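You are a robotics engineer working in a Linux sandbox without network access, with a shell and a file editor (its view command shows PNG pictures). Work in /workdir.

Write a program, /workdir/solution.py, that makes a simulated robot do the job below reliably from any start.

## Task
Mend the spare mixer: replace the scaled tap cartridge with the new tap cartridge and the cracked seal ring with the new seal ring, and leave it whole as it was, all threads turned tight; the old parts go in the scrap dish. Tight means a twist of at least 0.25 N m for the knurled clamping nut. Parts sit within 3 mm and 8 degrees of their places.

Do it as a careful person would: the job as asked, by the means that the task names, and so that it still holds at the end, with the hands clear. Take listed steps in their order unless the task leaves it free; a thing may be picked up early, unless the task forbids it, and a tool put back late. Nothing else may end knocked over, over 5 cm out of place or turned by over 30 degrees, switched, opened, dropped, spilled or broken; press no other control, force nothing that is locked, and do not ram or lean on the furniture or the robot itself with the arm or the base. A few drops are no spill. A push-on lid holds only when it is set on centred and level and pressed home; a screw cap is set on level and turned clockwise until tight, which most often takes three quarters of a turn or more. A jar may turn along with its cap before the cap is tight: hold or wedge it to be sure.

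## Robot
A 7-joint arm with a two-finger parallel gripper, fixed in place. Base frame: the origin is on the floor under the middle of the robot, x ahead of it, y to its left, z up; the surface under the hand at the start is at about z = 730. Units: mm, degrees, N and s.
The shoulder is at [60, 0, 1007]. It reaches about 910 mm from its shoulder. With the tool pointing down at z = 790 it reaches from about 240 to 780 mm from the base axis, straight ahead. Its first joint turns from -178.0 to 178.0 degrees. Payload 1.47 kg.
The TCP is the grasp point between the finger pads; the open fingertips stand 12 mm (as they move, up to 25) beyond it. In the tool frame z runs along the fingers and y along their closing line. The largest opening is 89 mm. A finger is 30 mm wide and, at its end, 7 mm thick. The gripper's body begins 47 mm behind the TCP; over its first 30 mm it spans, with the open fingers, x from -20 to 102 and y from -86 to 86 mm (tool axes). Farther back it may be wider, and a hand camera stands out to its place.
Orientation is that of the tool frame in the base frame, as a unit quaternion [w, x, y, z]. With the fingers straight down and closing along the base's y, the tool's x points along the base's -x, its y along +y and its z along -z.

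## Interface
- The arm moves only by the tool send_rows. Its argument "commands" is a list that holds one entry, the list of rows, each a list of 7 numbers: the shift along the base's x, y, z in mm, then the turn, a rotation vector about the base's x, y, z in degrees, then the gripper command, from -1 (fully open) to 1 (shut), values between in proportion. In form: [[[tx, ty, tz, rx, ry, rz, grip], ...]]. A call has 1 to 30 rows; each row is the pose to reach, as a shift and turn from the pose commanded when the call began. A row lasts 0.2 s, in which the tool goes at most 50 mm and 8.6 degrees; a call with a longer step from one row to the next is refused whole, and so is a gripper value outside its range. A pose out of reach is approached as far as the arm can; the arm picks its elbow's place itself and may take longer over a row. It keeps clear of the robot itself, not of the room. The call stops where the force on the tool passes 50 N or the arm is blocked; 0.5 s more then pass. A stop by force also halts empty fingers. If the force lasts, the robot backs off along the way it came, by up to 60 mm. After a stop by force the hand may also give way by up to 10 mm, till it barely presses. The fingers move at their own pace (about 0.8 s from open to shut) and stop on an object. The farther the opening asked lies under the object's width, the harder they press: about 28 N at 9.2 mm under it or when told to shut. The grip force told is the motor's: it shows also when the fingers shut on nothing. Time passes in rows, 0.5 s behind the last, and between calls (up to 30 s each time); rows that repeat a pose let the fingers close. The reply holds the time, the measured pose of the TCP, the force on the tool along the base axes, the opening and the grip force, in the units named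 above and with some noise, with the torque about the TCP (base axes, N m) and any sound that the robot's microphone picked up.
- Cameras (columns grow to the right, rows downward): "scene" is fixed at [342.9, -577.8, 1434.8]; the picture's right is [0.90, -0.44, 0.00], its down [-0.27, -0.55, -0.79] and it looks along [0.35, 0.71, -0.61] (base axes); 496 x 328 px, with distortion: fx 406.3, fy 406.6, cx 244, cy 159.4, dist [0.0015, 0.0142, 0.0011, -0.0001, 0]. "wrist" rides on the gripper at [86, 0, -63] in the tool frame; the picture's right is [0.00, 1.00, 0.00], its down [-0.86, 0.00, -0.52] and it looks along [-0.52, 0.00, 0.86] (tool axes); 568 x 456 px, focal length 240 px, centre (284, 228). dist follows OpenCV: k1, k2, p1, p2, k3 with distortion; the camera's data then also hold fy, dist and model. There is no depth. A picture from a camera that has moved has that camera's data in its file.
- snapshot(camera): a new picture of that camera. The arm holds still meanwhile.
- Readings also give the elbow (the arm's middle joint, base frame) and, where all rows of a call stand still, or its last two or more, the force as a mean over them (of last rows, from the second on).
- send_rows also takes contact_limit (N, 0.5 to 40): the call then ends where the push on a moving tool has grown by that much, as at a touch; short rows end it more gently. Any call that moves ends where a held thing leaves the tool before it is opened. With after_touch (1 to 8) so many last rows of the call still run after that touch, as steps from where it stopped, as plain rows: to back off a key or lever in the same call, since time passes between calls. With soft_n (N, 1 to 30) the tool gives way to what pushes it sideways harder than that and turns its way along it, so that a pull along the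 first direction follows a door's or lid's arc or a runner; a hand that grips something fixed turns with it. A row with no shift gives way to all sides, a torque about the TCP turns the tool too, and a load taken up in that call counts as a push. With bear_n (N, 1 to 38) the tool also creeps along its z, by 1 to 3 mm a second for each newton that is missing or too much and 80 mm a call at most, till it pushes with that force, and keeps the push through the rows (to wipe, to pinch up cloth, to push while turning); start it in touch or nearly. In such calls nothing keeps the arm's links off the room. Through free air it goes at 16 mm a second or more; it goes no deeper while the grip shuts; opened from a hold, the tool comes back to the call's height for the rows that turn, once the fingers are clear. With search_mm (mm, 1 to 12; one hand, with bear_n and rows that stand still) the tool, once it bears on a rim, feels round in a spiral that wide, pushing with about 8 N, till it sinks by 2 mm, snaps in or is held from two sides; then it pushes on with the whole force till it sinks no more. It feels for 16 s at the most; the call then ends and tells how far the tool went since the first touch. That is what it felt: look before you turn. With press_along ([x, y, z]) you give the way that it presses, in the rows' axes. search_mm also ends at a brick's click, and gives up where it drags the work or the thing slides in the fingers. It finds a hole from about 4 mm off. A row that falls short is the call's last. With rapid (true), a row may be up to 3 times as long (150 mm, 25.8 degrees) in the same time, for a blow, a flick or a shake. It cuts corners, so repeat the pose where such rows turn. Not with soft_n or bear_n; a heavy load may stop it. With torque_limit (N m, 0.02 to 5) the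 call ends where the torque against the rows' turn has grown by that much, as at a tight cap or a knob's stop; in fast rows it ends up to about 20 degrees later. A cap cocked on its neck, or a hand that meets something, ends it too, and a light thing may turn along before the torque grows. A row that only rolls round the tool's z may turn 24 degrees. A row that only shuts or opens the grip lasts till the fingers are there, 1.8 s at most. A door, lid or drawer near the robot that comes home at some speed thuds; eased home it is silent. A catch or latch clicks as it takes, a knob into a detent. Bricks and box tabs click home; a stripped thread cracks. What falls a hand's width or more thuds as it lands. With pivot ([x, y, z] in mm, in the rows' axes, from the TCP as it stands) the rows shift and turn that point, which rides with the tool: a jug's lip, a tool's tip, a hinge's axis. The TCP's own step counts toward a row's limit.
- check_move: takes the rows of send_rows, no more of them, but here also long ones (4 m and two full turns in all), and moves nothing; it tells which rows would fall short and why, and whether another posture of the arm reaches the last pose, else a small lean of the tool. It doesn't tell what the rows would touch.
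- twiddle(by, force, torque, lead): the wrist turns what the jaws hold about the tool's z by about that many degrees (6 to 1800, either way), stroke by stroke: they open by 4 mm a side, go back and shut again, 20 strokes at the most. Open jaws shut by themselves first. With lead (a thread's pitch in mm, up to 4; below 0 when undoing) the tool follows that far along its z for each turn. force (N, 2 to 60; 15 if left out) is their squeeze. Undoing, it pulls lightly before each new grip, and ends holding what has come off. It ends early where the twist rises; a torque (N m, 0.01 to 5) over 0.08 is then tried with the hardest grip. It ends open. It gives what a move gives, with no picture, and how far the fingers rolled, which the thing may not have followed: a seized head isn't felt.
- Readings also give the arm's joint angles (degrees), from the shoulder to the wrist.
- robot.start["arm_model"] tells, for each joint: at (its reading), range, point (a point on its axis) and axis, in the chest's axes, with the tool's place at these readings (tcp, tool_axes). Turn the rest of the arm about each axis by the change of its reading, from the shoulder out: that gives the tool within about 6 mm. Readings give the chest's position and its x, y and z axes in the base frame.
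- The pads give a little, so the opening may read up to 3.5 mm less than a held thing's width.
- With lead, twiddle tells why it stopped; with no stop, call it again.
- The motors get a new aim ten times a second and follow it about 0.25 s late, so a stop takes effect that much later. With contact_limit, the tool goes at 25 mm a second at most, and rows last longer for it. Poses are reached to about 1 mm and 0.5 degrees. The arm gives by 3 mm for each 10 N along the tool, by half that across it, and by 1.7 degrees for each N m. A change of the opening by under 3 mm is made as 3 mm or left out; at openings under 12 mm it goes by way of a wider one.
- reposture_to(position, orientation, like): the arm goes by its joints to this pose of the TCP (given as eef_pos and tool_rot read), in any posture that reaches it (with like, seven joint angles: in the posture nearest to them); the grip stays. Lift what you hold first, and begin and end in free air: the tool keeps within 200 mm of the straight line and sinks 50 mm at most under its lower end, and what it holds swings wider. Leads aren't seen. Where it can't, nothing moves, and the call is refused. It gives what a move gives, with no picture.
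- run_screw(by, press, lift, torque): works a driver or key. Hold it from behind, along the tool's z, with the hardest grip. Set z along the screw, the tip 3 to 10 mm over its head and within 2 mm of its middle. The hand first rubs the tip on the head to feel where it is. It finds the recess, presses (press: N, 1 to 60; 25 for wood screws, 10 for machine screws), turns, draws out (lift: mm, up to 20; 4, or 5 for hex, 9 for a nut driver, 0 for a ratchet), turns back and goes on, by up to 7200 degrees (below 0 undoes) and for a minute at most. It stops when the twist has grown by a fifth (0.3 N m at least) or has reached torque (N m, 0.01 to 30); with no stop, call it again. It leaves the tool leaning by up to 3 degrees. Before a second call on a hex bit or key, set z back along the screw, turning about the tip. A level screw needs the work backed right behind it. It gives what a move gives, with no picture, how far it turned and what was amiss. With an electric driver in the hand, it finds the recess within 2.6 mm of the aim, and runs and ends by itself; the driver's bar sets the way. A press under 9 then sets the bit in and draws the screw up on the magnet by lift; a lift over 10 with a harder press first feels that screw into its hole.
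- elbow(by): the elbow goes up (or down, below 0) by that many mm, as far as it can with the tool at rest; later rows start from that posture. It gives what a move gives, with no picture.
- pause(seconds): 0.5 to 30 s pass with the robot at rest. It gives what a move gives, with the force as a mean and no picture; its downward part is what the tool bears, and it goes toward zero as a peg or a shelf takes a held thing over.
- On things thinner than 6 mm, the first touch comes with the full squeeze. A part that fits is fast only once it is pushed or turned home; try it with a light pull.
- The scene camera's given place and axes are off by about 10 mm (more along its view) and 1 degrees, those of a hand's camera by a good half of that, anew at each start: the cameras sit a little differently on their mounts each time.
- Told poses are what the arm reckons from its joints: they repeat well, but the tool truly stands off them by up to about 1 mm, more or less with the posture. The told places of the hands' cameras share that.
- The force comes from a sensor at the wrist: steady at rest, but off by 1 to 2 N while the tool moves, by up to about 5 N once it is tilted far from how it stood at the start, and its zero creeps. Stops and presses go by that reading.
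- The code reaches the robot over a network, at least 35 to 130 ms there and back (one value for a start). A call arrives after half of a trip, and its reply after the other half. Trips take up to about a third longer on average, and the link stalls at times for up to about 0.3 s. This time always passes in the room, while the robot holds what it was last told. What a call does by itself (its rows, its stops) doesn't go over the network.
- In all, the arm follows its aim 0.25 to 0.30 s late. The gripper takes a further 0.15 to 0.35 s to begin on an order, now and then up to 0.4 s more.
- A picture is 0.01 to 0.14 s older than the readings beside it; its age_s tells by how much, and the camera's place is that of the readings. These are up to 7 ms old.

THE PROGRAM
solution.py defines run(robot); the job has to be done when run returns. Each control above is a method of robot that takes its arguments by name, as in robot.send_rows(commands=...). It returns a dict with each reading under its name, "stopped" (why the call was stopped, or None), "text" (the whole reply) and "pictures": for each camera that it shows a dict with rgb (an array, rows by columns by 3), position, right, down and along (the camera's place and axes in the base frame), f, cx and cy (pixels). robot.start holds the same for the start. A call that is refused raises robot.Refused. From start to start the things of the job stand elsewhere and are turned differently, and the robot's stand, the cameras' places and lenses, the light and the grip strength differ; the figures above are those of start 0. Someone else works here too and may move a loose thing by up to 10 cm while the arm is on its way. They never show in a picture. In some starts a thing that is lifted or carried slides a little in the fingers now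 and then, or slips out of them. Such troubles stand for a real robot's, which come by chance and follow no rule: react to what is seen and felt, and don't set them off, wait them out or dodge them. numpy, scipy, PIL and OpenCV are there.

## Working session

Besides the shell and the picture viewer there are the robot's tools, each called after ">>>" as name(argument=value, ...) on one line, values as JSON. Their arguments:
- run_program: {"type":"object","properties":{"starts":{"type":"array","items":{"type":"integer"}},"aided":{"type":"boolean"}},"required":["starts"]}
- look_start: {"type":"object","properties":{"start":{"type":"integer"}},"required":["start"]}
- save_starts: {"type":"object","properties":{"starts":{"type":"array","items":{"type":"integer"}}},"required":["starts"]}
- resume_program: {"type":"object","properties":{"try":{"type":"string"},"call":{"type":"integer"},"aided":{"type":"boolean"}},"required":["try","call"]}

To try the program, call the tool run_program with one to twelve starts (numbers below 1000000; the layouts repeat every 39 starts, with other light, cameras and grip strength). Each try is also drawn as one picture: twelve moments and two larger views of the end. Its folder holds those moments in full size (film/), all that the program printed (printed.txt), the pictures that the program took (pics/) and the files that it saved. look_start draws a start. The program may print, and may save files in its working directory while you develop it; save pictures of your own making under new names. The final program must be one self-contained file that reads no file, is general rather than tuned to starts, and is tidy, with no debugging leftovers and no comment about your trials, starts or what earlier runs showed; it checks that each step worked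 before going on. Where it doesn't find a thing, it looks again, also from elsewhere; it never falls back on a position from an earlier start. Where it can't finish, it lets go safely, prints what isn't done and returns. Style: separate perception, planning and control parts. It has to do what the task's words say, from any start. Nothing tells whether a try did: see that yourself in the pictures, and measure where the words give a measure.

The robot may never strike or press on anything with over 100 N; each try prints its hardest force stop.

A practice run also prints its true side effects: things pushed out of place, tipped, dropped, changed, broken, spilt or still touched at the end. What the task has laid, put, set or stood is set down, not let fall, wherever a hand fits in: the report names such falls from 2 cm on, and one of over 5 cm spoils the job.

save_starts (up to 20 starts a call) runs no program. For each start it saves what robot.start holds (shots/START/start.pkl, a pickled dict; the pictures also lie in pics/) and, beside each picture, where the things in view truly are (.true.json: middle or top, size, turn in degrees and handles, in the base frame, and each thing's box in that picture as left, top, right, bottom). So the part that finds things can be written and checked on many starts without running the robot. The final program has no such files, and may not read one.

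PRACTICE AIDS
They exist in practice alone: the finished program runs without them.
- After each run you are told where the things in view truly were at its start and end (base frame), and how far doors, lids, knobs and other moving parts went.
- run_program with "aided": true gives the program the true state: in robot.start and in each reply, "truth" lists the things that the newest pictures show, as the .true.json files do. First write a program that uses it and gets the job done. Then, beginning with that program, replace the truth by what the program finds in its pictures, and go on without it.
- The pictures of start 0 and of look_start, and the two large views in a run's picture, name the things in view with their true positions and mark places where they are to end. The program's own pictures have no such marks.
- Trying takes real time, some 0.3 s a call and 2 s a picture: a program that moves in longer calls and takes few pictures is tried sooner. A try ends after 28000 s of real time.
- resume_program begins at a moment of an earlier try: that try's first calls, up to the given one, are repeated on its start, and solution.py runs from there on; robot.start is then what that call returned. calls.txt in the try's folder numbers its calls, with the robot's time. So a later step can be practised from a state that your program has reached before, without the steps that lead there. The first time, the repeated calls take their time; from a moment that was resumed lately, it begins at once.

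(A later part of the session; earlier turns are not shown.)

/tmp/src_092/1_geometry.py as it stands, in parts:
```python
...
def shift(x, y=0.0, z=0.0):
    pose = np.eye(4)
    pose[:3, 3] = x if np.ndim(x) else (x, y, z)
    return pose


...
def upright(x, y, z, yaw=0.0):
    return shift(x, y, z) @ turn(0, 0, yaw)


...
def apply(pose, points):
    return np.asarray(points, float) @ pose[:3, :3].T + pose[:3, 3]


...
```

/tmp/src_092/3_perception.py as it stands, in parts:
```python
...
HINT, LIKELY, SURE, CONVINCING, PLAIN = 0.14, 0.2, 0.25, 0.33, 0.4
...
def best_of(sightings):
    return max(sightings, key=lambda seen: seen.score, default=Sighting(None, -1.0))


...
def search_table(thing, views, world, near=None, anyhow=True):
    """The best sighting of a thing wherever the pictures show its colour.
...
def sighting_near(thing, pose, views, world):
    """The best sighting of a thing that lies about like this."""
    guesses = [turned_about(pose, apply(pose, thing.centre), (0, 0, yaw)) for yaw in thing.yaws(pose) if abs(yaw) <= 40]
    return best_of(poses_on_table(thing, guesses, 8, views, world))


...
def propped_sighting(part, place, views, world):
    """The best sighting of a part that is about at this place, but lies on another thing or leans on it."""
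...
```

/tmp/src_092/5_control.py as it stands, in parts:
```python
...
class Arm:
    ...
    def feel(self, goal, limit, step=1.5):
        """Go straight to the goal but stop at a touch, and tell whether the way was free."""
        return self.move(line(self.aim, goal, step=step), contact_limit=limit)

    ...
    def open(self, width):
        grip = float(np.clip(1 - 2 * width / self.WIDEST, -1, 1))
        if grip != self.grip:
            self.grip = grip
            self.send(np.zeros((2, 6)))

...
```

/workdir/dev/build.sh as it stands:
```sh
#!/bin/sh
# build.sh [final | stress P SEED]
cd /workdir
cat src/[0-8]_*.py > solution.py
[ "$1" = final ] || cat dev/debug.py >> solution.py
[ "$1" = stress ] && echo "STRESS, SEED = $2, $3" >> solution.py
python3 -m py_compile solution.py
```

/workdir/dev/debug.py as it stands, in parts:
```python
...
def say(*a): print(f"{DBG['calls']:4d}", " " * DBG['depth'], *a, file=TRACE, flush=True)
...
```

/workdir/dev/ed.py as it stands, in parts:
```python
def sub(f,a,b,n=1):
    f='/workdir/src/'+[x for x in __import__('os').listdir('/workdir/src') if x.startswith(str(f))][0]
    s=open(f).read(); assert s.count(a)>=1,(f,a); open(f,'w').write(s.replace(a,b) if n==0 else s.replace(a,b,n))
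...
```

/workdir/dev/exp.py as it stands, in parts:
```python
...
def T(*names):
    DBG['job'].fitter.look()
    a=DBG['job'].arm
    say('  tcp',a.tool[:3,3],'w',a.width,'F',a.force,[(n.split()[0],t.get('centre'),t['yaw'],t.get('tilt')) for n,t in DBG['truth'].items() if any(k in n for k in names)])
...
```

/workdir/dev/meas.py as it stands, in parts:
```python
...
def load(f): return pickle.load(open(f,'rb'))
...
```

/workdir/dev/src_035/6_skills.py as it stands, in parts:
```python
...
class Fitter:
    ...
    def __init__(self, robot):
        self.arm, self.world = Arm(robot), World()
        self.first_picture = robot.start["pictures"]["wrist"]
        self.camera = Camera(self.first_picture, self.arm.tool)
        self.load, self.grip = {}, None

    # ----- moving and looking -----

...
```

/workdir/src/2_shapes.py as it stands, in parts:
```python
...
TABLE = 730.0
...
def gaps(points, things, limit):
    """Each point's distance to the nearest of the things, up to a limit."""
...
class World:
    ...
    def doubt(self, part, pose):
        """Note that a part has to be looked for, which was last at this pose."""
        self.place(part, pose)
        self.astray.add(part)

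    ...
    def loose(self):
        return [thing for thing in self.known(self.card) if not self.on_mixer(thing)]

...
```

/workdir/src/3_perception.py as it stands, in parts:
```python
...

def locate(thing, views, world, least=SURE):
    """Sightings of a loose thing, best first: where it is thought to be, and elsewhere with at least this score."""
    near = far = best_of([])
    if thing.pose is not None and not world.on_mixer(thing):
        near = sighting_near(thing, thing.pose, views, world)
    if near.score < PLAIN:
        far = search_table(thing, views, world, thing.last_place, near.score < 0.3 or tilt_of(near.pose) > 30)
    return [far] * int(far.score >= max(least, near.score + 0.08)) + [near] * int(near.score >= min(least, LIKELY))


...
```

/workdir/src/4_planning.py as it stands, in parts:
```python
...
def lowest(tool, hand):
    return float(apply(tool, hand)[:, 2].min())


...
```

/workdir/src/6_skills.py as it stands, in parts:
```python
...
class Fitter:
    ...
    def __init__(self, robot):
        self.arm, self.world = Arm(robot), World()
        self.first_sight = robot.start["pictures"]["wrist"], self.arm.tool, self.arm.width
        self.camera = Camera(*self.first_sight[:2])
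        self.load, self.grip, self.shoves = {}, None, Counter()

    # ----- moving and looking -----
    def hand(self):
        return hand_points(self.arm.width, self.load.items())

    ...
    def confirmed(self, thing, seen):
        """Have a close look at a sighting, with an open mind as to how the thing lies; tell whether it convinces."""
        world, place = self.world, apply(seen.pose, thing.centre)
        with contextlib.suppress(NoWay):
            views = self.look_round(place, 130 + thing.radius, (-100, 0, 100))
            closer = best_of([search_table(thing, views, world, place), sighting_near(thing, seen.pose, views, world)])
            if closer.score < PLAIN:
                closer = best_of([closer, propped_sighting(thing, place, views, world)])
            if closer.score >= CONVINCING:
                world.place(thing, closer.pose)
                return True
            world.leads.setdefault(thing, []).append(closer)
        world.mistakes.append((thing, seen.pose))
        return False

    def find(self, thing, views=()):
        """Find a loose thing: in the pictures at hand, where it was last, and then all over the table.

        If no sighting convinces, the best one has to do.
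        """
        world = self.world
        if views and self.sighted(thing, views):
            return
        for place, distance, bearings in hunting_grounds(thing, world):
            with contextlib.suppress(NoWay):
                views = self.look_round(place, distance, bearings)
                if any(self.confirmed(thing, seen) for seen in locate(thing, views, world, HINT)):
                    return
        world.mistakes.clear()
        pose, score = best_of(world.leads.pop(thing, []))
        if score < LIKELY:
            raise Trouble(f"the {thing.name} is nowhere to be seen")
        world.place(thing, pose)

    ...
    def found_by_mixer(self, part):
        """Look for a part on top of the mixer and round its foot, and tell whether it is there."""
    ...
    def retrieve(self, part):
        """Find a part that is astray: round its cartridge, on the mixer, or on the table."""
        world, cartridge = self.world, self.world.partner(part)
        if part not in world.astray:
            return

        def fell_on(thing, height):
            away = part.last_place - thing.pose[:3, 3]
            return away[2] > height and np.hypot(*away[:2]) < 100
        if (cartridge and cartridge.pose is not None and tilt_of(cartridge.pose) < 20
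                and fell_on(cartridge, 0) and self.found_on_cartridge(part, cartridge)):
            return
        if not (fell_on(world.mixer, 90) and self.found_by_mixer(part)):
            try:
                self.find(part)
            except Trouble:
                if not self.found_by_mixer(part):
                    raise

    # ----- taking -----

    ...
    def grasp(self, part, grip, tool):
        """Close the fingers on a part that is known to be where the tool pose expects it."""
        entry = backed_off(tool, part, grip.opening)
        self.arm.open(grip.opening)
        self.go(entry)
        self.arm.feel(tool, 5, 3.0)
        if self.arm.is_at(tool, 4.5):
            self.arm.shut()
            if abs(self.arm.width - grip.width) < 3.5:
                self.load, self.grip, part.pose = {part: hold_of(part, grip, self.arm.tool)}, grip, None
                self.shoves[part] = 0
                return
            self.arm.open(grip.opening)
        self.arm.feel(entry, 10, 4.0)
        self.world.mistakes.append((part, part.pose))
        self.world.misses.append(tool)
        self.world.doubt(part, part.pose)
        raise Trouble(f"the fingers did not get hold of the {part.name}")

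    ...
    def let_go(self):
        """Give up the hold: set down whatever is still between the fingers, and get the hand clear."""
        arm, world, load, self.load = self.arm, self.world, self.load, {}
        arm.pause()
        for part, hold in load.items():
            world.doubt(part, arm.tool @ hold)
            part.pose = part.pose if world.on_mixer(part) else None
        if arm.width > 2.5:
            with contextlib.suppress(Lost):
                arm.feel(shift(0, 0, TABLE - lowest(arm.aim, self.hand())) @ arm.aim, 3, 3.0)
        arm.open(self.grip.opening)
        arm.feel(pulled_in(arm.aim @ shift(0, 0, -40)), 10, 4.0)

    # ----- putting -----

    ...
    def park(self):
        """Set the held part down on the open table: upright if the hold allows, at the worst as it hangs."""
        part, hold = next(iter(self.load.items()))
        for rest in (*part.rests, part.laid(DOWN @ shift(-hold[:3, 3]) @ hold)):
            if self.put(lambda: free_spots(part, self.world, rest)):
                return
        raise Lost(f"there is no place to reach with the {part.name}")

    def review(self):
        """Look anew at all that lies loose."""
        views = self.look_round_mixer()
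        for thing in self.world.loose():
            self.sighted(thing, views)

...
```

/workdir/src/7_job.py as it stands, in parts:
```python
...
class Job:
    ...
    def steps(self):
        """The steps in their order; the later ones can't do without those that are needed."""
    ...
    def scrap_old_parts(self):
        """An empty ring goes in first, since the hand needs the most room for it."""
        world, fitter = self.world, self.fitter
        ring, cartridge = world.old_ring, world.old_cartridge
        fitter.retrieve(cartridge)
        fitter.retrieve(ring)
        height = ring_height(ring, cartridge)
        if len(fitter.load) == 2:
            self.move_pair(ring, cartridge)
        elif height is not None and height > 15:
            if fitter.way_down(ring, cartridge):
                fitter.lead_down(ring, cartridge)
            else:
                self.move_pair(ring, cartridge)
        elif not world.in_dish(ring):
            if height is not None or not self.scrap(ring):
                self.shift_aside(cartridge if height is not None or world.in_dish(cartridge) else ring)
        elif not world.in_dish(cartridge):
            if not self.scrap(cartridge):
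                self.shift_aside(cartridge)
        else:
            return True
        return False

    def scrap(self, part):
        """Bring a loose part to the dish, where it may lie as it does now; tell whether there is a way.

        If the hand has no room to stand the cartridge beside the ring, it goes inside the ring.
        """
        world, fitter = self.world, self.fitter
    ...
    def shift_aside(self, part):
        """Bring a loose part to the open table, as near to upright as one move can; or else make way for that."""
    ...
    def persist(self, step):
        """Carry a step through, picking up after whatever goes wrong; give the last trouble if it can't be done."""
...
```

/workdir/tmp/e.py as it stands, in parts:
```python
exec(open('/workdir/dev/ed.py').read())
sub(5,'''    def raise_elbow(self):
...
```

```bash
cd /workdir; rm -rf /tmp/src_096; cp -r src /tmp/src_096; cat dev/ed.py; cat > tmp/edit97.py <<'EOF'
exec(open('/workdir/dev/ed.py').read())
sub(3, '''def locate(thing, views, world, least=SURE):''', '''def close_sighting(thing, pose, views, world):
    """The best sighting of a thing that is about where this pose has it, however it lies."""
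    place = apply(pose, thing.centre)
    seen = best_of([search_table(thing, views, world, place), sighting_near(thing, pose, views, world)])
    return seen if seen.score >= PLAIN else best_of([seen, propped_sighting(thing, place, views, world)])


def locate(thing, views, world, least=SURE):''')
sub(6, '''            closer = best_of([search_table(thing, views, world, place), sighting_near(thing, seen.pose, views, world)])
            if closer.score < PLAIN:
                closer = best_of([closer, propped_sighting(thing, place, views, world)])
''', '''            closer = close_sighting(thing, seen.pose, views, world)
            if closer.score < CONVINCING and self.moved_neighbours(thing, place, views):
                closer = close_sighting(thing, seen.pose, views, world)
''')
sub(6, '''    def find(self, thing, views=()):''', '''    def moved_neighbours(self, thing, place, views):
        """Update and give those loose things round a thing's place that are plainly not where they were."""
        world, moved = self.world, []
        for other in world.loose():
            if other is not thing and gaps(place[None], [other], 200)[0] < thing.radius + 15:
                pose, score = best_of(locate(other, views, world))
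                if score >= CONVINCING and np.linalg.norm(apply(pose, other.centre) - other.middle) > 5:
                    world.place(other, pose)
                    moved.append(other)
        return moved

    def find(self, thing, views=()):''')
sub(6, '''                if not self.found_by_mixer(part):
                    raise
''', '''                if not self.found_by_mixer(part):
                    self.review()
                    raise
''')
sub(6, '''        self.load, self.grip, self.shoves = {}, None, Counter()
''', '''        self.load, self.grip = {}, None
        self.shoves, self.fallen = Counter(), set()
''')
sub(6, '''                self.shoves[part] = 0
''', '''                self.shoves[part] = 0
                self.fallen.discard(part)
''')
sub(6, '''                arm.feel(shift(0, 0, TABLE - lowest(arm.aim, self.hand())) @ arm.aim, 3, 3.0)
        arm.open(self.grip.opening)
''', '''                arm.feel(shift(0, 0, TABLE - lowest(arm.aim, self.hand())) @ arm.aim, 3, 3.0)
        if arm.width <= 2.5:
            self.fallen.update(load)
        arm.open(self.grip.opening)
''')
sub(7, '''        """An empty ring goes in first, since the hand needs the most room for it."""''',
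'''        """An empty ring goes in first, since the hand needs the most room for it.

        A part that fell into the dish may lie anyhow there, so it is set down anew if the hand can get at it.
        """''')
sub(7, '''                self.shift_aside(cartridge)
        else:
            return True
        return False
''', '''                self.shift_aside(cartridge)
        elif fitter.fallen & {ring, cartridge}:
            part = cartridge if cartridge in fitter.fallen else ring
            fitter.fallen.remove(part)
            if not self.scrap(part) and fitter.load:
                fitter.park()
        else:
            return True
        return False
''')
EOF
python3 tmp/edit97.py; cat dev/exp.py; cat tmp/e4.py; cat src/5_control.py
```

```text
def sub(f,a,b,n=1):
    f='/workdir/src/'+[x for x in __import__('os').listdir('/workdir/src') if x.startswith(str(f))][0]
    s=open(f).read(); assert s.count(a)>=1,(f,a); open(f,'w').write(s.replace(a,b) if n==0 else s.replace(a,b,n))
def between(f,a,b,new):
    f='/workdir/src/'+[x for x in __import__('os').listdir('/workdir/src') if x.startswith(str(f))][0]
    s=open(f).read(); i=s.index(a); j=len(s) if b is None else s.index(b,i); open(f,'w').write(s[:i]+new+s[j:])
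# exp.py RUN CALL script.py : solution.py = program + overlay + beliefs of that moment + script (def exp(job, fitter, arm, world))
import sys,os,pickle,glob,numpy as np
run,call,script=sys.argv[1],int(sys.argv[2]),sys.argv[3]
L=pickle.load(open(f'/workdir/runs/{run}/log.pkl','rb')); e=[x for x in L if x['call']<=call][-1]; nxt=[x for x in L if x['call']>=call][0]
os.system('/workdir/dev/build.sh')
t=lambda a: None if a is None else np.round(a,5).tolist()
state=dict(mount=t(L[-1]['mount']),table=t(e['table']),poses={n:t(p) for n,p in nxt['poses'].items()})
open('/workdir/solution.py','a').write(f'''
STATE={state!r}
{open(script).read()}
def T(*names):
    DBG['job'].fitter.look()
    a=DBG['job'].arm
    say('  tcp',a.tool[:3,3],'w',a.width,'F',a.force,[(n.split()[0],t.get('centre'),t['yaw'],t.get('tilt')) for n,t in DBG['truth'].items() if any(k in n for k in names)])
def _run(robot):
    robot.start=dict(robot.start); robot.start['pictures']=robot.snapshot(camera='wrist')['pictures']
    job=Job(robot); f=job.fitter; f.camera.mount=np.array(STATE['mount']); f.camera.table_colour=np.float32(STATE['table']); f.first_picture=None
    for t in job.world.things:
        p=STATE['poses'][t.name]
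        if p is not None: t.pose=np.array(p); t.last_place=t.middle
    job.arm.grip=1.0 if robot.start['gripper_force']>10 else 1-2*job.arm.width/89
    exp(job,f,job.arm,job.world)
''')
CAP=200
def exp(job,f,arm,world):
    world.doubt(world.new_ring, upright(690,180,790)); world.new_ring.pose=None
    for s in job.steps()[7:8]:
        say('STEP',s.words, job.persist(s))
    T('ring')


# =====================================================================================
# Control
# =====================================================================================

class Lost(Trouble):
    """The part left the fingers."""


class Arm:
    """The arm and its gripper, moved by poses.  The aim is the pose that was last commanded."""

    ROWS = 30
    WIDEST = 89.0

    def __init__(self, robot):
        self.robot, self.sounds = robot, []
        self.note(robot.start)
        self.aim, self.grip = self.tool, -1.0

    def note(self, reply):
        self.tool = shift(np.array(reply["eef_pos"], float))
        self.tool[:3, :3] = Rotation.from_quat(np.roll(reply["tool_rot"], -1)).as_matrix()
        self.width, self.joints = reply["width"], reply["joint angles"]
        self.force = np.array(reply["contact_force"], float)
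        self.text, self.stopped = reply["text"], reply["stopped"] or ""
        self.sounds += re.findall(r"\b(snap|pop)\b", self.text)

    @property
    def roll(self):
        return self.joints[6]

    def is_at(self, pose, near=1.1):
        return is_near(self.tool, pose, near, near)

    def call(self, control, **arguments):
        try:
            self.note(getattr(self.robot, control)(**arguments))
        except self.robot.Refused as refusal:
            raise Trouble(f"the robot refused a move: {refusal}") from refusal

    def pause(self):
        self.call("pause", seconds=1.0)

    def picture(self):
        return self.robot.snapshot(camera="wrist")["pictures"]["wrist"]

    def send(self, rows, **options):
        """Run rows of a shift and a turn, and tell whether they ran to their end."""
        rows = np.array(rows, float)
        self.call("send_rows", commands=[[[*row, self.grip] for row in rows.tolist()]], **options)
        whole = not (self.stopped or "out of reach" in self.text or "bear_n" in options)
        if whole:
            self.aim = shift(self.aim[:3, 3] + rows[-1, :3]) @ turn(rows[-1, 3:]) @ shift(-self.aim[:3, 3]) @ self.aim
        elif "row's line" in self.stopped and np.abs(rows[:, 3:]).max() < 0.01:
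            along = unit(rows[-1, :3])
            self.aim = shift(along * (along @ (self.tool - self.aim)[:3, 3])) @ self.aim
        else:
            self.aim = self.tool
        if "left the tool" in self.stopped:
            raise Lost("the part slipped out of the fingers")
        return whole

    def move(self, poses, **options):
        """Go through the poses, and tell whether the last was reached without a stop."""
        while poses:
            rows = [np.r_[(pose - self.aim)[:3, 3], turn_between(self.aim, pose)] for pose in poses[:self.ROWS]]
            rows = list(itertools.takewhile(lambda row: np.linalg.norm(row[3:]) < 160, rows))
            if not self.send(rows, **options):
                return False
            poses = poses[len(rows):]
        return True

    def follow(self, legs):
        """Go along legs through free air, slowing down at their ends."""
        whole = self.move([pose for leg in legs for pose in leg + 2 * leg[-1:]])
        if "force" in self.stopped or "blocked" in self.stopped:
            raise Trouble("the hand met something on its way")
        if not self.is_at(self.aim):
            self.aim = self.tool
        return whole

    def feel(self, goal, limit, step=1.5):
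        """Go straight to the goal but stop at a touch, and tell whether the way was free."""
        return self.move(line(self.aim, goal, step=step), contact_limit=limit)

    def lift(self, height, step=5.0):
        return self.move(line(self.aim, shift(0, 0, height) @ self.aim, step=step))

    def wriggle(self, height):
        """Go up while twisting to and fro."""
        self.send([(0, 0, rise, 0, 0, twist) for rise in np.linspace(0.2, 1, 5) * height
                   for twist in (6, 6, 0, -6, -6, 0)], contact_limit=25)

    def open(self, width):
        grip = float(np.clip(1 - 2 * width / self.WIDEST, -1, 1))
        if grip != self.grip:
            self.grip = grip
            self.send(np.zeros((2, 6)))

    def shut(self):
        self.open(0)

    def spin(self, angle, rise=0.0, step=20.0, **options):
        """Roll an upright tool, anticlockwise from above, and tell whether it went all the way."""
        shares = np.linspace(0, 1, min(self.ROWS, int(abs(angle) / step) + 1) + 1)[1:]
        return self.send([(0, 0, share * rise, 0, 0, share * angle) for share in shares], **options)

    def search(self, force, width):
        """Bear down on a rim and feel round for the hole."""
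        self.send(np.zeros((3, 6)), bear_n=force, search_mm=width, press_along=[0, 0, -1])

    @property
    def is_twisted(self):
        """Whether the shoulder has come to face backwards, where it soon meets its stop."""
        return abs(self.joints[2]) > 100

    def untwist(self):
        """Change to the usual posture, which needs free air all round the tool."""
        turned = np.roll(Rotation.from_matrix(self.tool[:3, :3]).as_quat(), 1)
        self.call("reposture_to", position=self.tool[:3, 3].tolist(), orientation=turned.tolist(),
                  like=[heading(self.tool[:3, 3] - SHOULDER_AT), 0, 0, 95, 0, 90, self.roll])
        self.aim = self.tool

    def raise_elbow(self):
        if abs(self.joints[2]) > 25:
            self.call("elbow", by=200)
            self.aim = self.aim if self.is_at(self.aim) else self.tool
```

```bash
cd /workdir; python3 - <<'EOF'
exec(open('/workdir/dev/ed.py').read())
sub(7,'''            if not self.scrap(part) and fitter.load:
                fitter.park()
''','''            self.scrap(part)
''')
EOF
cat > tmp/e5.py <<'EOF'
CAP=260
def exp(job,f,arm,world):
    world.doubt(world.nut, upright(396,-478,920)); world.nut.pose=None; job.nut_threaded=False
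    for s in job.steps()[9:]:
        say('STEP',s.words, job.persist(s))
    T('nut','dome','handle')
EOF
python3 dev/exp.py 096_start6 253 tmp/e5.py; sed -n 250,256p runs/096_start6/calls.txt | cut -c1-120; cat dev/debug.py | head -90
```

```text
250 619.8 s send_rows
251 621.4 s pause
252 623.7 s send_rows
253 626.6 s send_rows
254 630.1 s send_rows
255 630.2 s snapshot
256 633.8 s send_rows


# ---------------- development overlay ----------------
import pickle, time, traceback
STRESS, SEED, CAP = 0, 0, 1000
np.set_printoptions(precision=1, suppress=True, linewidth=220)
NAMES = {"handle": "tap handle", "dome cover": "dome cover", "clamping nut": "knurled clamping nut", "cracked ring": "cracked seal ring",
         "new ring": "new seal ring", "scaled cartridge": "scaled tap cartridge", "new cartridge": "new tap cartridge", "scrap dish": "scrap dish"}
DBG = dict(calls=0, truth={}, pics=0, depth=0, log=[], t0=time.process_time())
TRACE = open('trace.txt', 'w')
def say(*a): print(f"{DBG['calls']:4d}", " " * DBG['depth'], *a, file=TRACE, flush=True)
class Spy:
    def __init__(s, r):
        s.r, s.start, s.Refused = r, r.start, r.Refused
        s.see(r.start); s.rng = np.random.default_rng(int(np.asarray(r.start['pictures'].get('wrist', {'rgb': 0})['rgb']).sum()) + SEED)
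    def see(s, reply):
        if reply.get('pictures'):
            DBG['truth'] = {t['name']: t for t in reply.get('truth') or []}
    def __getattr__(s, name):
        def call(**k):
            if DBG['calls'] > CAP: raise SystemExit
            load = 'job' in DBG and DBG['job'].fitter.load
            if (STRESS and name == 'send_rows' and load and not set(k) - {'commands'} and k['commands'][0][0][6] == 1
                    and np.linalg.norm(k['commands'][0][-1][:3]) > 10 and s.rng.random() < STRESS and DBG.get('drops', 0) < 5):
                DBG['drops'] = DBG.get('drops', 0) + 1
                rows = k['commands'][0]; rows = rows[:s.rng.integers(1, len(rows) + 1)]
                w = s.r.send_rows(commands=[rows])['width']
                s.r.send_rows(commands=[[[0] * 6 + [1 - 2 * (w + 7) / 89]] * 3])
                reply = dict(s.r.send_rows(commands=[[[0] * 6 + [1]] * 2])); DBG['calls'] += 3
                reply['stopped'] = 'left the tool'; say('INDUCED DROP', [t.name for t in load], np.array(reply['eef_pos']), 'w', reply['width'])
                return reply
            reply = getattr(s.r, name)(**k); DBG['calls'] += 1; s.see(reply)
            if name != 'snapshot':
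                ex = [l.split('; the commanded')[0].replace('the force on the tool changed by as much as was asked', 'touch') for l in reply['text'].split('\n') if l.split(':')[0] not in ('time_s', 'eef_pos', 'tool_rot', 'contact_force', 'wrist_torque', 'width', 'gripper_force', 'elbow', 'chest position', 'chest axes', 'joint angles', 'mean force', 'stops so far') and not l.startswith('joints allow')]
                if ex or DBG.get("all"): say('  *', name, {a: b for a, b in k.items() if a != 'commands'}, np.array(reply['eef_pos']), 'F', np.array(reply['contact_force']), 'w', reply['width'], 'j %.0f %.0f %.0f' % tuple(reply['joint angles'][i] for i in (0, 2, 6)), ' | '.join(ex)[:200])
            return reply
        return call
def truth_of(thing):
    for n, t in DBG['truth'].items():
        if n == NAMES.get(thing.name) or (thing.name == 'clamping nut' and 'nut' in n): return t
def versus(thing, pose):
    if pose is None: return 'none'
    mid = apply(pose, thing.centre); s = f"{mid} yaw {heading(pose[:3, 0]):.0f} tilt {tilt_of(pose):.0f}"
    t = truth_of(thing)
    if t:
        c = np.array(t.get('centre', t.get('top'))); e = mid - c
        if thing.name == 'scrap dish': e[2] = 0
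        s += f" | err {e} truth yaw {t['yaw']:.0f} tilt {t.get('tilt')}" + (' BADEST' if np.linalg.norm(e) > 3 else '')
    return s
def trace(cls, name, after=None, before=None):
    old = getattr(cls, name)
    def new(self, *a, **k):
        if before is not False: say(name, *[x.name for x in a if isinstance(x, Thing)])
        DBG['depth'] += 1
        try: r = old(self, *a, **k)
        except Trouble as e:
            if not getattr(e, 'told', 0): say('TROUBLE', type(e).__name__, e, 'at', getattr(self, 'arm', self).tool[:3, 3], 'w', getattr(self, 'arm', self).width); e.told = 1
            raise
        except Exception as e:
            if not getattr(e, 'told', 0): say('CRASHED', traceback.format_exc()[-900:]); e.told = 1
            raise
        finally: DBG['depth'] -= 1
        if after: after(self, r, *a)
        return r
    setattr(cls, name, new)
def wrapf(name, after):
    old = globals()[name]
    def new(*a, **k):
        t = time.process_time(); r = old(*a, **k); after(r, time.process_time() - t, *a); return r
    globals()[name] = new
_view = Camera.view
def view(self, picture, tool, opening, load=()):
    v = _view(self, picture, tool, opening, load); v.index = DBG['calls']
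    w = DBG['job'].world
    DBG['log'].append(dict(call=DBG['calls'], tool=tool, opening=opening, mount=self.mount, table=self.table_colour, load=[(t.name, h) for t, h in load],
                           poses={t.name: t.pose for t in w.things}, truth=DBG['truth']))
    pickle.dump(DBG['log'], open('log.pkl', 'wb'))
    return v
Camera.view = view
SC = []
wrapf('poses_on_table', lambda r, t, *a: SC.append('%.2f' % best_of(r).score))
def said_locate(r, t, thing, views, world, *a):
    say('locate', thing.name, [v.index for v in views], '/'.join(SC), versus(thing, r[0].pose if r else None), '%.1fs' % t); SC.clear()
wrapf('locate', said_locate)
wrapf('search_card', lambda r, t, *a: (say('card', SC, apply(r[0], (62.8, 0, 134)), '%.0f' % heading(r[0][:3, 0]), '%.1fs' % t), SC.clear()))
wrapf('ring_on', lambda r, t, c, ring, perches, expected, views, o: say('ring on', ring.name, [v.index for v in views], '%.2f' % r.score, 'dir %.0f exp' % heading(r.pose[:3, 2]), expected and round(expected), 'z %.0f' % (r.pose - c)[2, 3], versus(ring, r.pose)))
wrapf('pose_on_mixer', lambda r, t, part, yaw, views, w: say('on mixer', part.name, [v.index for v in views], '%.2f' % r.score, versus(part, r.pose).replace('BADEST', 'bad'), '%.1fs' % t))
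wrapf('held_pose', lambda r, t, part, tool, hold, view, others: say('hold', 'SLID %s' % (inverse(tool) @ r.pose - hold)[:3, 3] if apart(r.pose, tool @ hold) > 0.01 else 'kept', '%.2f' % r.score, versus(part, r.pose)))
wrapf('propped_sighting', lambda r, t, part, *a: r.pose is not None and say('propped', part.name, '%.2f' % r.score, versus(part, r.pose).replace('BADEST', 'bad'), '%.1fs' % t))
wrapf('ring_is_seated', lambda r, t, *a: say('ring seated', r, [(n[:3], np.array(x['centre']), x['tilt']) for n, x in DBG['truth'].items() if 'ring' in n and x['centre'][2] > 800]))
```

>>> resume_program(try="096_start6", call=253, aided=true)

```text
start 6: the program ran to its end; ended at 989 s after 133 calls; force stops 0; side effects: none; picture: runs/097_start6/film.png
truly, at the start (base frame, mm): new tap cartridge middle [357.0, -355.0, 764.0], turned 110.0 degrees; new seal ring middle [433.0, -589.0, 734.0], turned 129.0 degrees; dome cover middle [440.0, -500.0, 854.0], turned -135.0 degrees; tap handle middle [413.0, -528.0, 889.0], turned -135.0 degrees; scrap dish top [251.0, -622.0, 734.0], turned -107.0 degrees
truly, at the end (base frame, mm): dome cover middle [440.0, -500.0, 854.0], turned 86.0 degrees; tap handle middle [413.0, -528.0, 889.0], turned -134.0 degrees; scaled tap cartridge middle [239.0, -633.0, 768.0], turned 73.0 degrees; cracked seal ring middle [239.0, -633.0, 738.0], turned 72.0 degrees; scrap dish top [251.0, -622.0, 734.0], turned -107.0 degrees; tap leaflet middle [536.0, -709.0, 863.0], turned -135.0 degrees; scrap dish middle [251.0, -622.0, 744.0], turned -107.0 degrees
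```

```bash
cd /workdir; grep -v "^ *[0-9]* *\* elbow" runs/097_start6/trace.txt | sed -n 1,16p | cut -c1-170; cat > tmp/e6.py <<'EOF'
CAP=260
def exp(job,f,arm,world):
    for p in (world.old_cartridge, world.old_ring):
        world.doubt(p, upright(678,-144,900)); p.pose=None; f.fallen.add(p)
    job.nut_threaded=False
    for s in job.steps()[4:6]:
        say('STEP',s.words, job.persist(s))
    T('scaled','cracked','dish')
EOF
python3 dev/exp.py 096_start10 107 tmp/e6.py
```

```text
   1  fit_nut
   1   found_by_mixer clamping nut
   7    on mixer clamping nut [3, 5, 7] -0.15 [ 438.1 -497.8  849. ] yaw -135 tilt 13 | err [ 89.1 -64.8 107. ] truth yaw 119 tilt 180 bad 3.7s
   7    locate clamping nut [3, 5, 7] 0.03/-1.00/0.06 none 3.1s
  10    locate clamping nut [10] 0.04/0.17/0.04 [ 339.3 -407.4  753.4] yaw 0 tilt 90 | err [-9.7 25.6 11.4] truth yaw 119 tilt 180 BADEST 0.8s
  16     locate dome cover [12, 14, 16] 0.01/-1.00/0.03/0.08/0.00/0.51/0.23/0.25 [ 324.  -477.8  750.5] yaw 1 tilt 0 | err [-0.   0.2  0.5] truth yaw -141 tilt 0 5.9s
  16     confirmed True 0.39/0.16/0.55/0.10 [ 349.  -432.8  741.5] yaw 1 tilt 180 | err [ 0.   0.2 -0.5] truth yaw 119 tilt 180
  16   shift_aside clamping nut
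  16    take clamping nut
  16     transfer None 0.6s
  16    take clamping nut
  16     transfer w 47 lean 60 roll 147 1.1s
  20      locate clamping nut [20] 0.60 [ 348.3 -433.2  741.5] yaw -2 tilt 180 | err [-0.7 -0.2 -0.5] truth yaw 119 tilt 180 0.1s
  20     grasp clamping nut
  23      held w 47.2 [ 353.6 -428.4  756.9] lean 60 j7 140/147
  24    put
```

>>> resume_program(try="096_start10", call=107, aided=true)

```text
start 10: the program ran to its end; ended at 373 s after 50 calls; force stops 0; side effects: none; picture: runs/098_start10/film.png
truly, at the start (base frame, mm): new tap cartridge middle [807.0, 90.0, 764.0], turned -32.0 degrees; new seal ring middle [754.0, 205.0, 734.0], turned 171.0 degrees; dome cover middle [715.0, 108.0, 854.0], turned -90.0 degrees; tap handle middle [715.0, 69.0, 889.0], turned -90.0 degrees; scrap dish top [679.0, -132.0, 734.0], turned -88.0 degrees
truly, at the end (base frame, mm): dome cover middle [640.0, 258.0, 750.0], turned -95.0 degrees; tap handle middle [545.0, 74.0, 743.0], turned -120.0 degrees; scaled tap cartridge middle [653.0, -84.0, 768.0], turned 152.0 degrees; cracked seal ring middle [678.0, -144.0, 738.0], turned 157.0 degrees; scrap dish top [679.0, -132.0, 734.0], turned -88.0 degrees; scrap dish middle [679.0, -132.0, 744.0], turned -88.0 degrees; tap leaflet middle [971.0, 60.0, 863.0], turned -88.0 degrees
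```

```bash
cd /workdir; python3 - <<'EOF'
import pickle,glob
for run in ['096_start10']+[r.split('/')[1] for r in sorted(glob.glob('runs/*_start10/log.pkl'))][-4:-2]:
    L=pickle.load(open(f'runs/{run}/log.pkl','rb')); last=None
    for e in L:
        t=e['truth'].get('tap leaflet')
        if t and (t['centre'],t['yaw'])!=last:
            last=(t['centre'],t['yaw']); print(run,e['call'],last,e['tool'][:3,3].round())
EOF
```

```text
096_start10 7 ([971.0, 60.0, 863.0], -88.0) [701.  46. 975.]
035_start10 7 ([971.0, 60.0, 863.0], -88.0) [700.  47. 974.]
037_start10 7 ([971.0, 60.0, 863.0], -88.0) [700.  47. 975.]
```

```bash
cd /workdir; grep -h -o '"name": "tap leaflet"[^}]*' shots/10/pics/*.true.json | cut -c1-160; python3 - <<'EOF'
import pickle
L=pickle.load(open('/workdir/runs/096_start10/log.pkl','rb'))
print([(e['call'],'tap leaflet' in e['truth']) for e in L[:6]])
EOF
dev/build.sh final; awk 'length>120' solution.py | wc -l; wc -l solution.py; grep -n "#" solution.py | grep -v "=====\|# -----" | head -20; python3 -m pyflakes solution.py 2>&1 | head
```

```text
[(0, False), (2, False), (5, False), (7, True), (9, True), (11, True)]
0
2647 solution.py
24:# Geometry
268:# The things: a part's frame lies in the middle of its underside, x towards the spout
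374:# How the fingers take a part: the opening in the hold and on the way in, the height over its
375:# underside of upright fingertips and of a slanting pinch, the hand's turns about its axis, the
376:# slants in which it can be fitted and those in which it can be moved at all, how far beside its
377:# axis the hand is, how near the fingers come to the floor, how steep their closing line may get,
378:# and the frame in the part for which all this holds.
406:# An empty ring gives way, so it is taken by its wall.  A whole finger would wedge in its bore:
407:# the hand slants and dips only a corner in.
411:# How a ring can rest round a standing cartridge: its tilt, how far aside and how high its middle is,
412:# and how readily that is believed.  It is hooked on the shoulder or the rib, lies on the mixer's
413:# neck, or lies on the floor.
626:# Perception
1172:# Planning
1658:# Control
1787:# Skills
2290:# The job
python3.13: No module named pyflakes
```

>>> run_program(starts=[204,205,206,207,208,209,210,211,212,213,214,215])

```text
start 204: the program ran to its end; ended at 765 s after 304 calls; force stops 0; side effects: none; picture: runs/099_start204/film.png
truly, at the start (base frame, mm): new tap cartridge middle [772.0, 412.0, 764.0], turned -4.0 degrees; new seal ring middle [647.0, 350.0, 734.0], turned 38.0 degrees; dome cover middle [665.0, 157.0, 854.0], turned -90.0 degrees; tap handle middle [665.0, 118.0, 889.0], turned -90.0 degrees; scrap dish top [642.0, -55.0, 734.0], turned -109.0 degrees
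truly, at the end (base frame, mm): dome cover middle [665.0, 157.0, 854.0], turned -89.0 degrees; tap handle middle [665.0, 118.0, 889.0], turned -90.0 degrees; scaled tap cartridge middle [634.0, -82.0, 768.0], turned 161.0 degrees; cracked seal ring middle [632.0, -83.0, 738.0], turned 163.0 degrees; scrap dish top [642.0, -55.0, 734.0], turned -109.0 degrees; tap leaflet middle [895.0, 30.0, 863.0], turned -94.0 degrees; scrap dish middle [642.0, -55.0, 744.0], turned -109.0 degrees
The mixer is mended.

start 205: the program ran to its end; ended at 921 s after 342 calls; force stops 0; side effects: none; picture: runs/099_start205/film.png
truly, at the start (base frame, mm): new tap cartridge middle [807.0, 90.0, 764.0], turned -32.0 degrees; new seal ring middle [754.0, 205.0, 734.0], turned 171.0 degrees; dome cover middle [715.0, 108.0, 854.0], turned -90.0 degrees; tap handle middle [715.0, 69.0, 889.0], turned -90.0 degrees; scrap dish top [679.0, -132.0, 734.0], turned -88.0 degrees
truly, at the end (base frame, mm): dome cover middle [715.0, 108.0, 854.0], turned -84.0 degrees; tap handle middle [715.0, 69.0, 889.0], turned -91.0 degrees; scaled tap cartridge middle [681.0, -145.0, 768.0], turned 152.0 degrees; cracked seal ring middle [681.0, -145.0, 738.0], turned 160.0 degrees; scrap dish top [680.0, -133.0, 734.0], turned -88.0 degrees; tap leaflet middle [971.0, 60.0, 863.0], turned -88.0 degrees; scrap dish middle [680.0, -133.0, 744.0], turned -88.0 degrees
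Setback while trying to undo the clamping nut: the part slipped out of the fingers.
The mixer is mended.

start 206: the program ran to its end; ended at 722 s after 284 calls; force stops 0; side effects: none; picture: runs/099_start206/film.png
truly, at the start (base frame, mm): new tap cartridge middle [647.0, 206.0, 764.0], turned 153.0 degrees; new seal ring middle [559.0, 196.0, 734.0], turned -133.0 degrees; dome cover middle [615.0, 58.0, 854.0], turned -90.0 degrees; tap handle middle [615.0, 19.0, 889.0], turned -90.0 degrees; scrap dish top [500.0, -234.0, 734.0], turned -122.0 degrees
truly, at the end (base frame, mm): dome cover middle [615.0, 58.0, 854.0], turned -90.0 degrees; tap handle middle [616.0, 19.0, 889.0], turned -89.0 degrees; scaled tap cartridge middle [490.0, -245.0, 768.0], turned -122.0 degrees; cracked seal ring middle [491.0, -246.0, 738.0], turned -125.0 degrees; scrap dish top [500.0, -234.0, 734.0], turned -122.0 degrees; tap leaflet middle [834.0, -103.0, 863.0], turned -84.0 degrees; scrap dish middle [500.0, -234.0, 744.0], turned -122.0 degrees
The mixer is mended.

start 207: the program ran to its end; ended at 773 s after 314 calls; force stops 0; side effects: none; picture: runs/099_start207/film.png
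truly, at the start (base frame, mm): new tap cartridge middle [503.0, 98.0, 764.0], turned -45.0 degrees; new seal ring middle [605.0, 167.0, 734.0], turned -57.0 degrees; dome cover middle [615.0, 58.0, 854.0], turned -90.0 degrees; tap handle middle [615.0, 19.0, 889.0], turned -90.0 degrees; scrap dish top [633.0, -156.0, 734.0], turned -68.0 degrees
truly, at the end (base frame, mm): dome cover middle [615.0, 58.0, 854.0], turned -90.0 degrees; tap handle middle [616.0, 19.0, 889.0], turned -89.0 degrees; scaled tap cartridge middle [639.0, -167.0, 768.0], turned 173.0 degrees; cracked seal ring middle [638.0, -166.0, 738.0], turned 174.0 degrees; scrap dish top [633.0, -156.0, 734.0], turned -68.0 degrees; tap leaflet middle [861.0, 62.0, 863.0], turned -88.0 degrees; scrap dish middle [633.0, -156.0, 744.0], turned -68.0 degrees
Setback while trying to screw the clamping nut tight: the part slipped out of the fingers.
The mixer is mended.

start 208: the program ran to its end; ended at 662 s after 270 calls; force stops 0; side effects: none; picture: runs/099_start208/film.png
truly, at the start (base frame, mm): new tap cartridge middle [523.0, 268.0, 764.0], turned 6.0 degrees; new seal ring middle [521.0, 97.0, 734.0], turned 177.0 degrees; dome cover middle [615.0, 58.0, 854.0], turned -90.0 degrees; tap handle middle [615.0, 19.0, 889.0], turned -90.0 degrees; scrap dish top [609.0, -200.0, 734.0], turned -122.0 degrees
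truly, at the end (base frame, mm): dome cover middle [615.0, 58.0, 854.0], turned -89.0 degrees; tap handle middle [615.0, 19.0, 889.0], turned -90.0 degrees; scaled tap cartridge middle [602.0, -213.0, 768.0], turned 149.0 degrees; cracked seal ring middle [601.0, -213.0, 738.0], turned 148.0 degrees; scrap dish top [609.0, -200.0, 734.0], turned -122.0 degrees; tap leaflet middle [841.0, -66.0, 863.0], turned -98.0 degrees; scrap dish middle [609.0, -200.0, 744.0], turned -122.0 degrees
The mixer is mended.

start 209: the program ran to its end; ended at 671 s after 279 calls; force stops 0; side effects: none; picture: runs/099_start209/film.png
truly, at the start (base frame, mm): new tap cartridge middle [579.0, 96.0, 764.0], turned -59.0 degrees; new seal ring middle [741.0, 40.0, 734.0], turned -86.0 degrees; dome cover middle [665.0, 58.0, 854.0], turned -90.0 degrees; tap handle middle [665.0, 19.0, 889.0], turned -90.0 degrees; scrap dish top [673.0, -163.0, 734.0], turned -111.0 degrees
truly, at the end (base frame, mm): dome cover middle [665.0, 58.0, 854.0], turned -88.0 degrees; tap handle middle [665.0, 19.0, 889.0], turned -90.0 degrees; scaled tap cartridge middle [661.0, -190.0, 768.0], turned 159.0 degrees; cracked seal ring middle [661.0, -190.0, 738.0], turned 160.0 degrees; scrap dish top [673.0, -163.0, 734.0], turned -111.0 degrees; tap leaflet middle [924.0, 28.0, 863.0], turned -90.0 degrees; scrap dish middle [673.0, -163.0, 744.0], turned -111.0 degrees
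The mixer is mended.

start 210: the program ran to its end; ended at 669 s after 268 calls; force stops 0; side effects: none; picture: runs/099_start210/film.png
truly, at the start (base frame, mm): new tap cartridge middle [615.0, 132.0, 764.0], turned -10.0 degrees; new seal ring middle [789.0, 156.0, 734.0], turned -140.0 degrees; dome cover middle [715.0, 57.0, 854.0], turned -90.0 degrees; tap handle middle [715.0, 18.0, 889.0], turned -90.0 degrees; scrap dish top [616.0, -185.0, 734.0], turned -52.0 degrees
truly, at the end (base frame, mm): dome cover middle [715.0, 57.0, 854.0], turned -89.0 degrees; tap handle middle [714.0, 19.0, 889.0], turned -91.0 degrees; scaled tap cartridge middle [627.0, -197.0, 768.0], turned 158.0 degrees; cracked seal ring middle [626.0, -197.0, 738.0], turned 160.0 degrees; scrap dish top [616.0, -185.0, 734.0], turned -52.0 degrees; tap leaflet middle [974.0, 27.0, 863.0], turned -90.0 degrees; scrap dish middle [616.0, -185.0, 744.0], turned -52.0 degrees
The mixer is mended.

start 211: the program ran to its end; ended at 729 s after 302 calls; force stops 0; side effects: none; picture: runs/099_start211/film.png
truly, at the start (base frame, mm): new tap cartridge middle [710.0, 22.0, 764.0], turned 47.0 degrees; new seal ring middle [499.0, 294.0, 734.0], turned 169.0 degrees; dome cover middle [665.0, 158.0, 854.0], turned -90.0 degrees; tap handle middle [665.0, 119.0, 889.0], turned -90.0 degrees; scrap dish top [550.0, -128.0, 734.0], turned -54.0 degrees
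truly, at the end (base frame, mm): dome cover middle [665.0, 158.0, 854.0], turned -90.0 degrees; tap handle middle [665.0, 119.0, 889.0], turned -89.0 degrees; scaled tap cartridge middle [541.0, -116.0, 768.0], turned -83.0 degrees; cracked seal ring middle [541.0, -116.0, 738.0], turned -85.0 degrees; scrap dish top [550.0, -128.0, 734.0], turned -54.0 degrees; tap leaflet middle [905.0, 207.0, 863.0], turned -97.0 degrees; scrap dish middle [550.0, -128.0, 744.0], turned -54.0 degrees
Setback while trying to press the handle on: the handle does not snap on.
The mixer is mended.

start 212: the program ran to its end; ended at 684 s after 271 calls; force stops 0; side effects: none; picture: runs/099_start212/film.png
truly, at the start (base frame, mm): new tap cartridge middle [602.0, 104.0, 764.0], turned 37.0 degrees; new seal ring middle [413.0, -3.0, 734.0], turned 76.0 degrees; dome cover middle [615.0, -42.0, 854.0], turned -90.0 degrees; tap handle middle [615.0, -81.0, 889.0], turned -90.0 degrees; scrap dish top [481.0, -257.0, 734.0], turned -110.0 degrees
truly, at the end (base frame, mm): dome cover middle [615.0, -42.0, 854.0], turned -89.0 degrees; tap handle middle [615.0, -81.0, 889.0], turned -90.0 degrees; scaled tap cartridge middle [476.0, -270.0, 768.0], turned -110.0 degrees; cracked seal ring middle [476.0, -269.0, 738.0], turned -109.0 degrees; scrap dish top [481.0, -257.0, 734.0], turned -110.0 degrees; tap leaflet middle [803.0, -26.0, 863.0], turned -96.0 degrees; scrap dish middle [481.0, -257.0, 744.0], turned -110.0 degrees
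The mixer is mended.

start 213: the program ran to its end; ended at 703 s after 277 calls; force stops 0; side effects: none; picture: runs/099_start213/film.png
truly, at the start (base frame, mm): new tap cartridge middle [606.0, 197.0, 764.0], turned 48.0 degrees; new seal ring middle [543.0, -41.0, 734.0], turned 9.0 degrees; dome cover middle [615.0, 8.0, 854.0], turned -90.0 degrees; tap handle middle [615.0, -31.0, 889.0], turned -90.0 degrees; scrap dish top [532.0, -202.0, 734.0], turned -63.0 degrees; scrap dish middle [532.0, -202.0, 744.0], turned -63.0 degrees
truly, at the end (base frame, mm): dome cover middle [615.0, 8.0, 854.0], turned -91.0 degrees; tap handle middle [614.0, -31.0, 889.0], turned -91.0 degrees; scaled tap cartridge middle [533.0, -202.0, 768.0], turned 117.0 degrees; cracked seal ring middle [533.0, -202.0, 738.0], turned 117.0 degrees; scrap dish top [532.0, -202.0, 734.0], turned -63.0 degrees; tap leaflet middle [851.0, -120.0, 863.0], turned -98.0 degrees; scrap dish middle [532.0, -202.0, 744.0], turned -63.0 degrees
The mixer is mended.

start 214: the program ran to its end; ended at 783 s after 322 calls; force stops 0; side effects: none; picture: runs/099_start214/film.png
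truly, at the start (base frame, mm): new tap cartridge middle [673.0, 102.0, 764.0], turned 74.0 degrees; new seal ring middle [552.0, 19.0, 734.0], turned 45.0 degrees; dome cover middle [715.0, 8.0, 854.0], turned -90.0 degrees; tap handle middle [715.0, -31.0, 889.0], turned -90.0 degrees; scrap dish top [733.0, -305.0, 734.0], turned -108.0 degrees
truly, at the end (base frame, mm): dome cover middle [715.0, 8.0, 854.0], turned -90.0 degrees; tap handle middle [714.0, -31.0, 889.0], turned -91.0 degrees; scaled tap cartridge middle [724.0, -253.0, 768.0], turned -139.0 degrees; cracked seal ring middle [731.0, -323.0, 738.0], turned 120.0 degrees; scrap dish top [736.0, -308.0, 734.0], turned -106.0 degrees; tap leaflet middle [908.0, 45.0, 863.0], turned -75.0 degrees; scrap dish middle [736.0, -308.0, 744.0], turned -106.0 degrees
The mixer is mended.

start 215: the program ran to its end; ended at 818 s after 312 calls; force stops 0; side effects: none; picture: runs/099_start215/film.png
truly, at the start (base frame, mm): new tap cartridge middle [586.0, -10.0, 764.0], turned 7.0 degrees; new seal ring middle [679.0, 194.0, 734.0], turned -10.0 degrees; dome cover middle [615.0, 108.0, 854.0], turned -90.0 degrees; tap handle middle [615.0, 69.0, 889.0], turned -90.0 degrees; scrap dish top [513.0, -185.0, 734.0], turned -65.0 degrees
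truly, at the end (base frame, mm): dome cover middle [615.0, 108.0, 854.0], turned -89.0 degrees; tap handle middle [615.0, 69.0, 889.0], turned -90.0 degrees; scaled tap cartridge middle [518.0, -199.0, 768.0], turned -66.0 degrees; cracked seal ring middle [519.0, -200.0, 738.0], turned -62.0 degrees; scrap dish top [513.0, -185.0, 734.0], turned -65.0 degrees; tap leaflet middle [870.0, 84.0, 863.0], turned -90.0 degrees; scrap dish middle [513.0, -185.0, 744.0], turned -65.0 degrees
The mixer is mended.
```

```bash
cd /workdir; cat src/[0-8]_*.py | cmp - solution.py && echo "solution.py == final build"; ls runs/099_start211; for s in 204 205 206 207 208 209 210 211 212 213 214 215; do echo -n "$s: "; cat runs/099_start$s/printed.txt | tr '\n' '|' | cut -c1-200; echo; done; cat tmp/sheet157.py
```

```text
solution.py == final build
calls.txt
film
film.png
pics
printed.txt
solution.py
204: The mixer is mended.|

205: Setback while trying to undo the clamping nut: the part slipped out of the fingers.|The mixer is mended.|

206: The mixer is mended.|

207: Setback while trying to screw the clamping nut tight: the part slipped out of the fingers.|The mixer is mended.|

208: The mixer is mended.|

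209: The mixer is mended.|

210: The mixer is mended.|

211: Setback while trying to press the handle on: the handle does not snap on.|The mixer is mended.|

212: The mixer is mended.|

213: The mixer is mended.|

214: The mixer is mended.|

215: The mixer is mended.|

import cv2,glob,sys,numpy as np
run=sys.argv[1]; calls=list(map(int,sys.argv[2].split(',')))
snaps=[int(l.split()[0]) for l in open(f'runs/{run}/calls.txt') if 'snapshot' in l]
files=sorted(glob.glob(f'runs/{run}/pics/*.png'))
print(len(snaps),len(files),files[:4])
off=len(files)-len(snaps)
ims=[]
for c in calls:
    im=cv2.imread(files[snaps.index(c)+off]); im=cv2.resize(im,(320,257)); cv2.putText(im,str(c),(5,20),0,0.7,(0,255,255),2); ims.append(im)
while len(ims)%6: ims.append(np.zeros_like(ims[0]))
cv2.imwrite('tmp/m.png',np.vstack([np.hstack(ims[i:i+6]) for i in range(0,len(ims),6)]))
```

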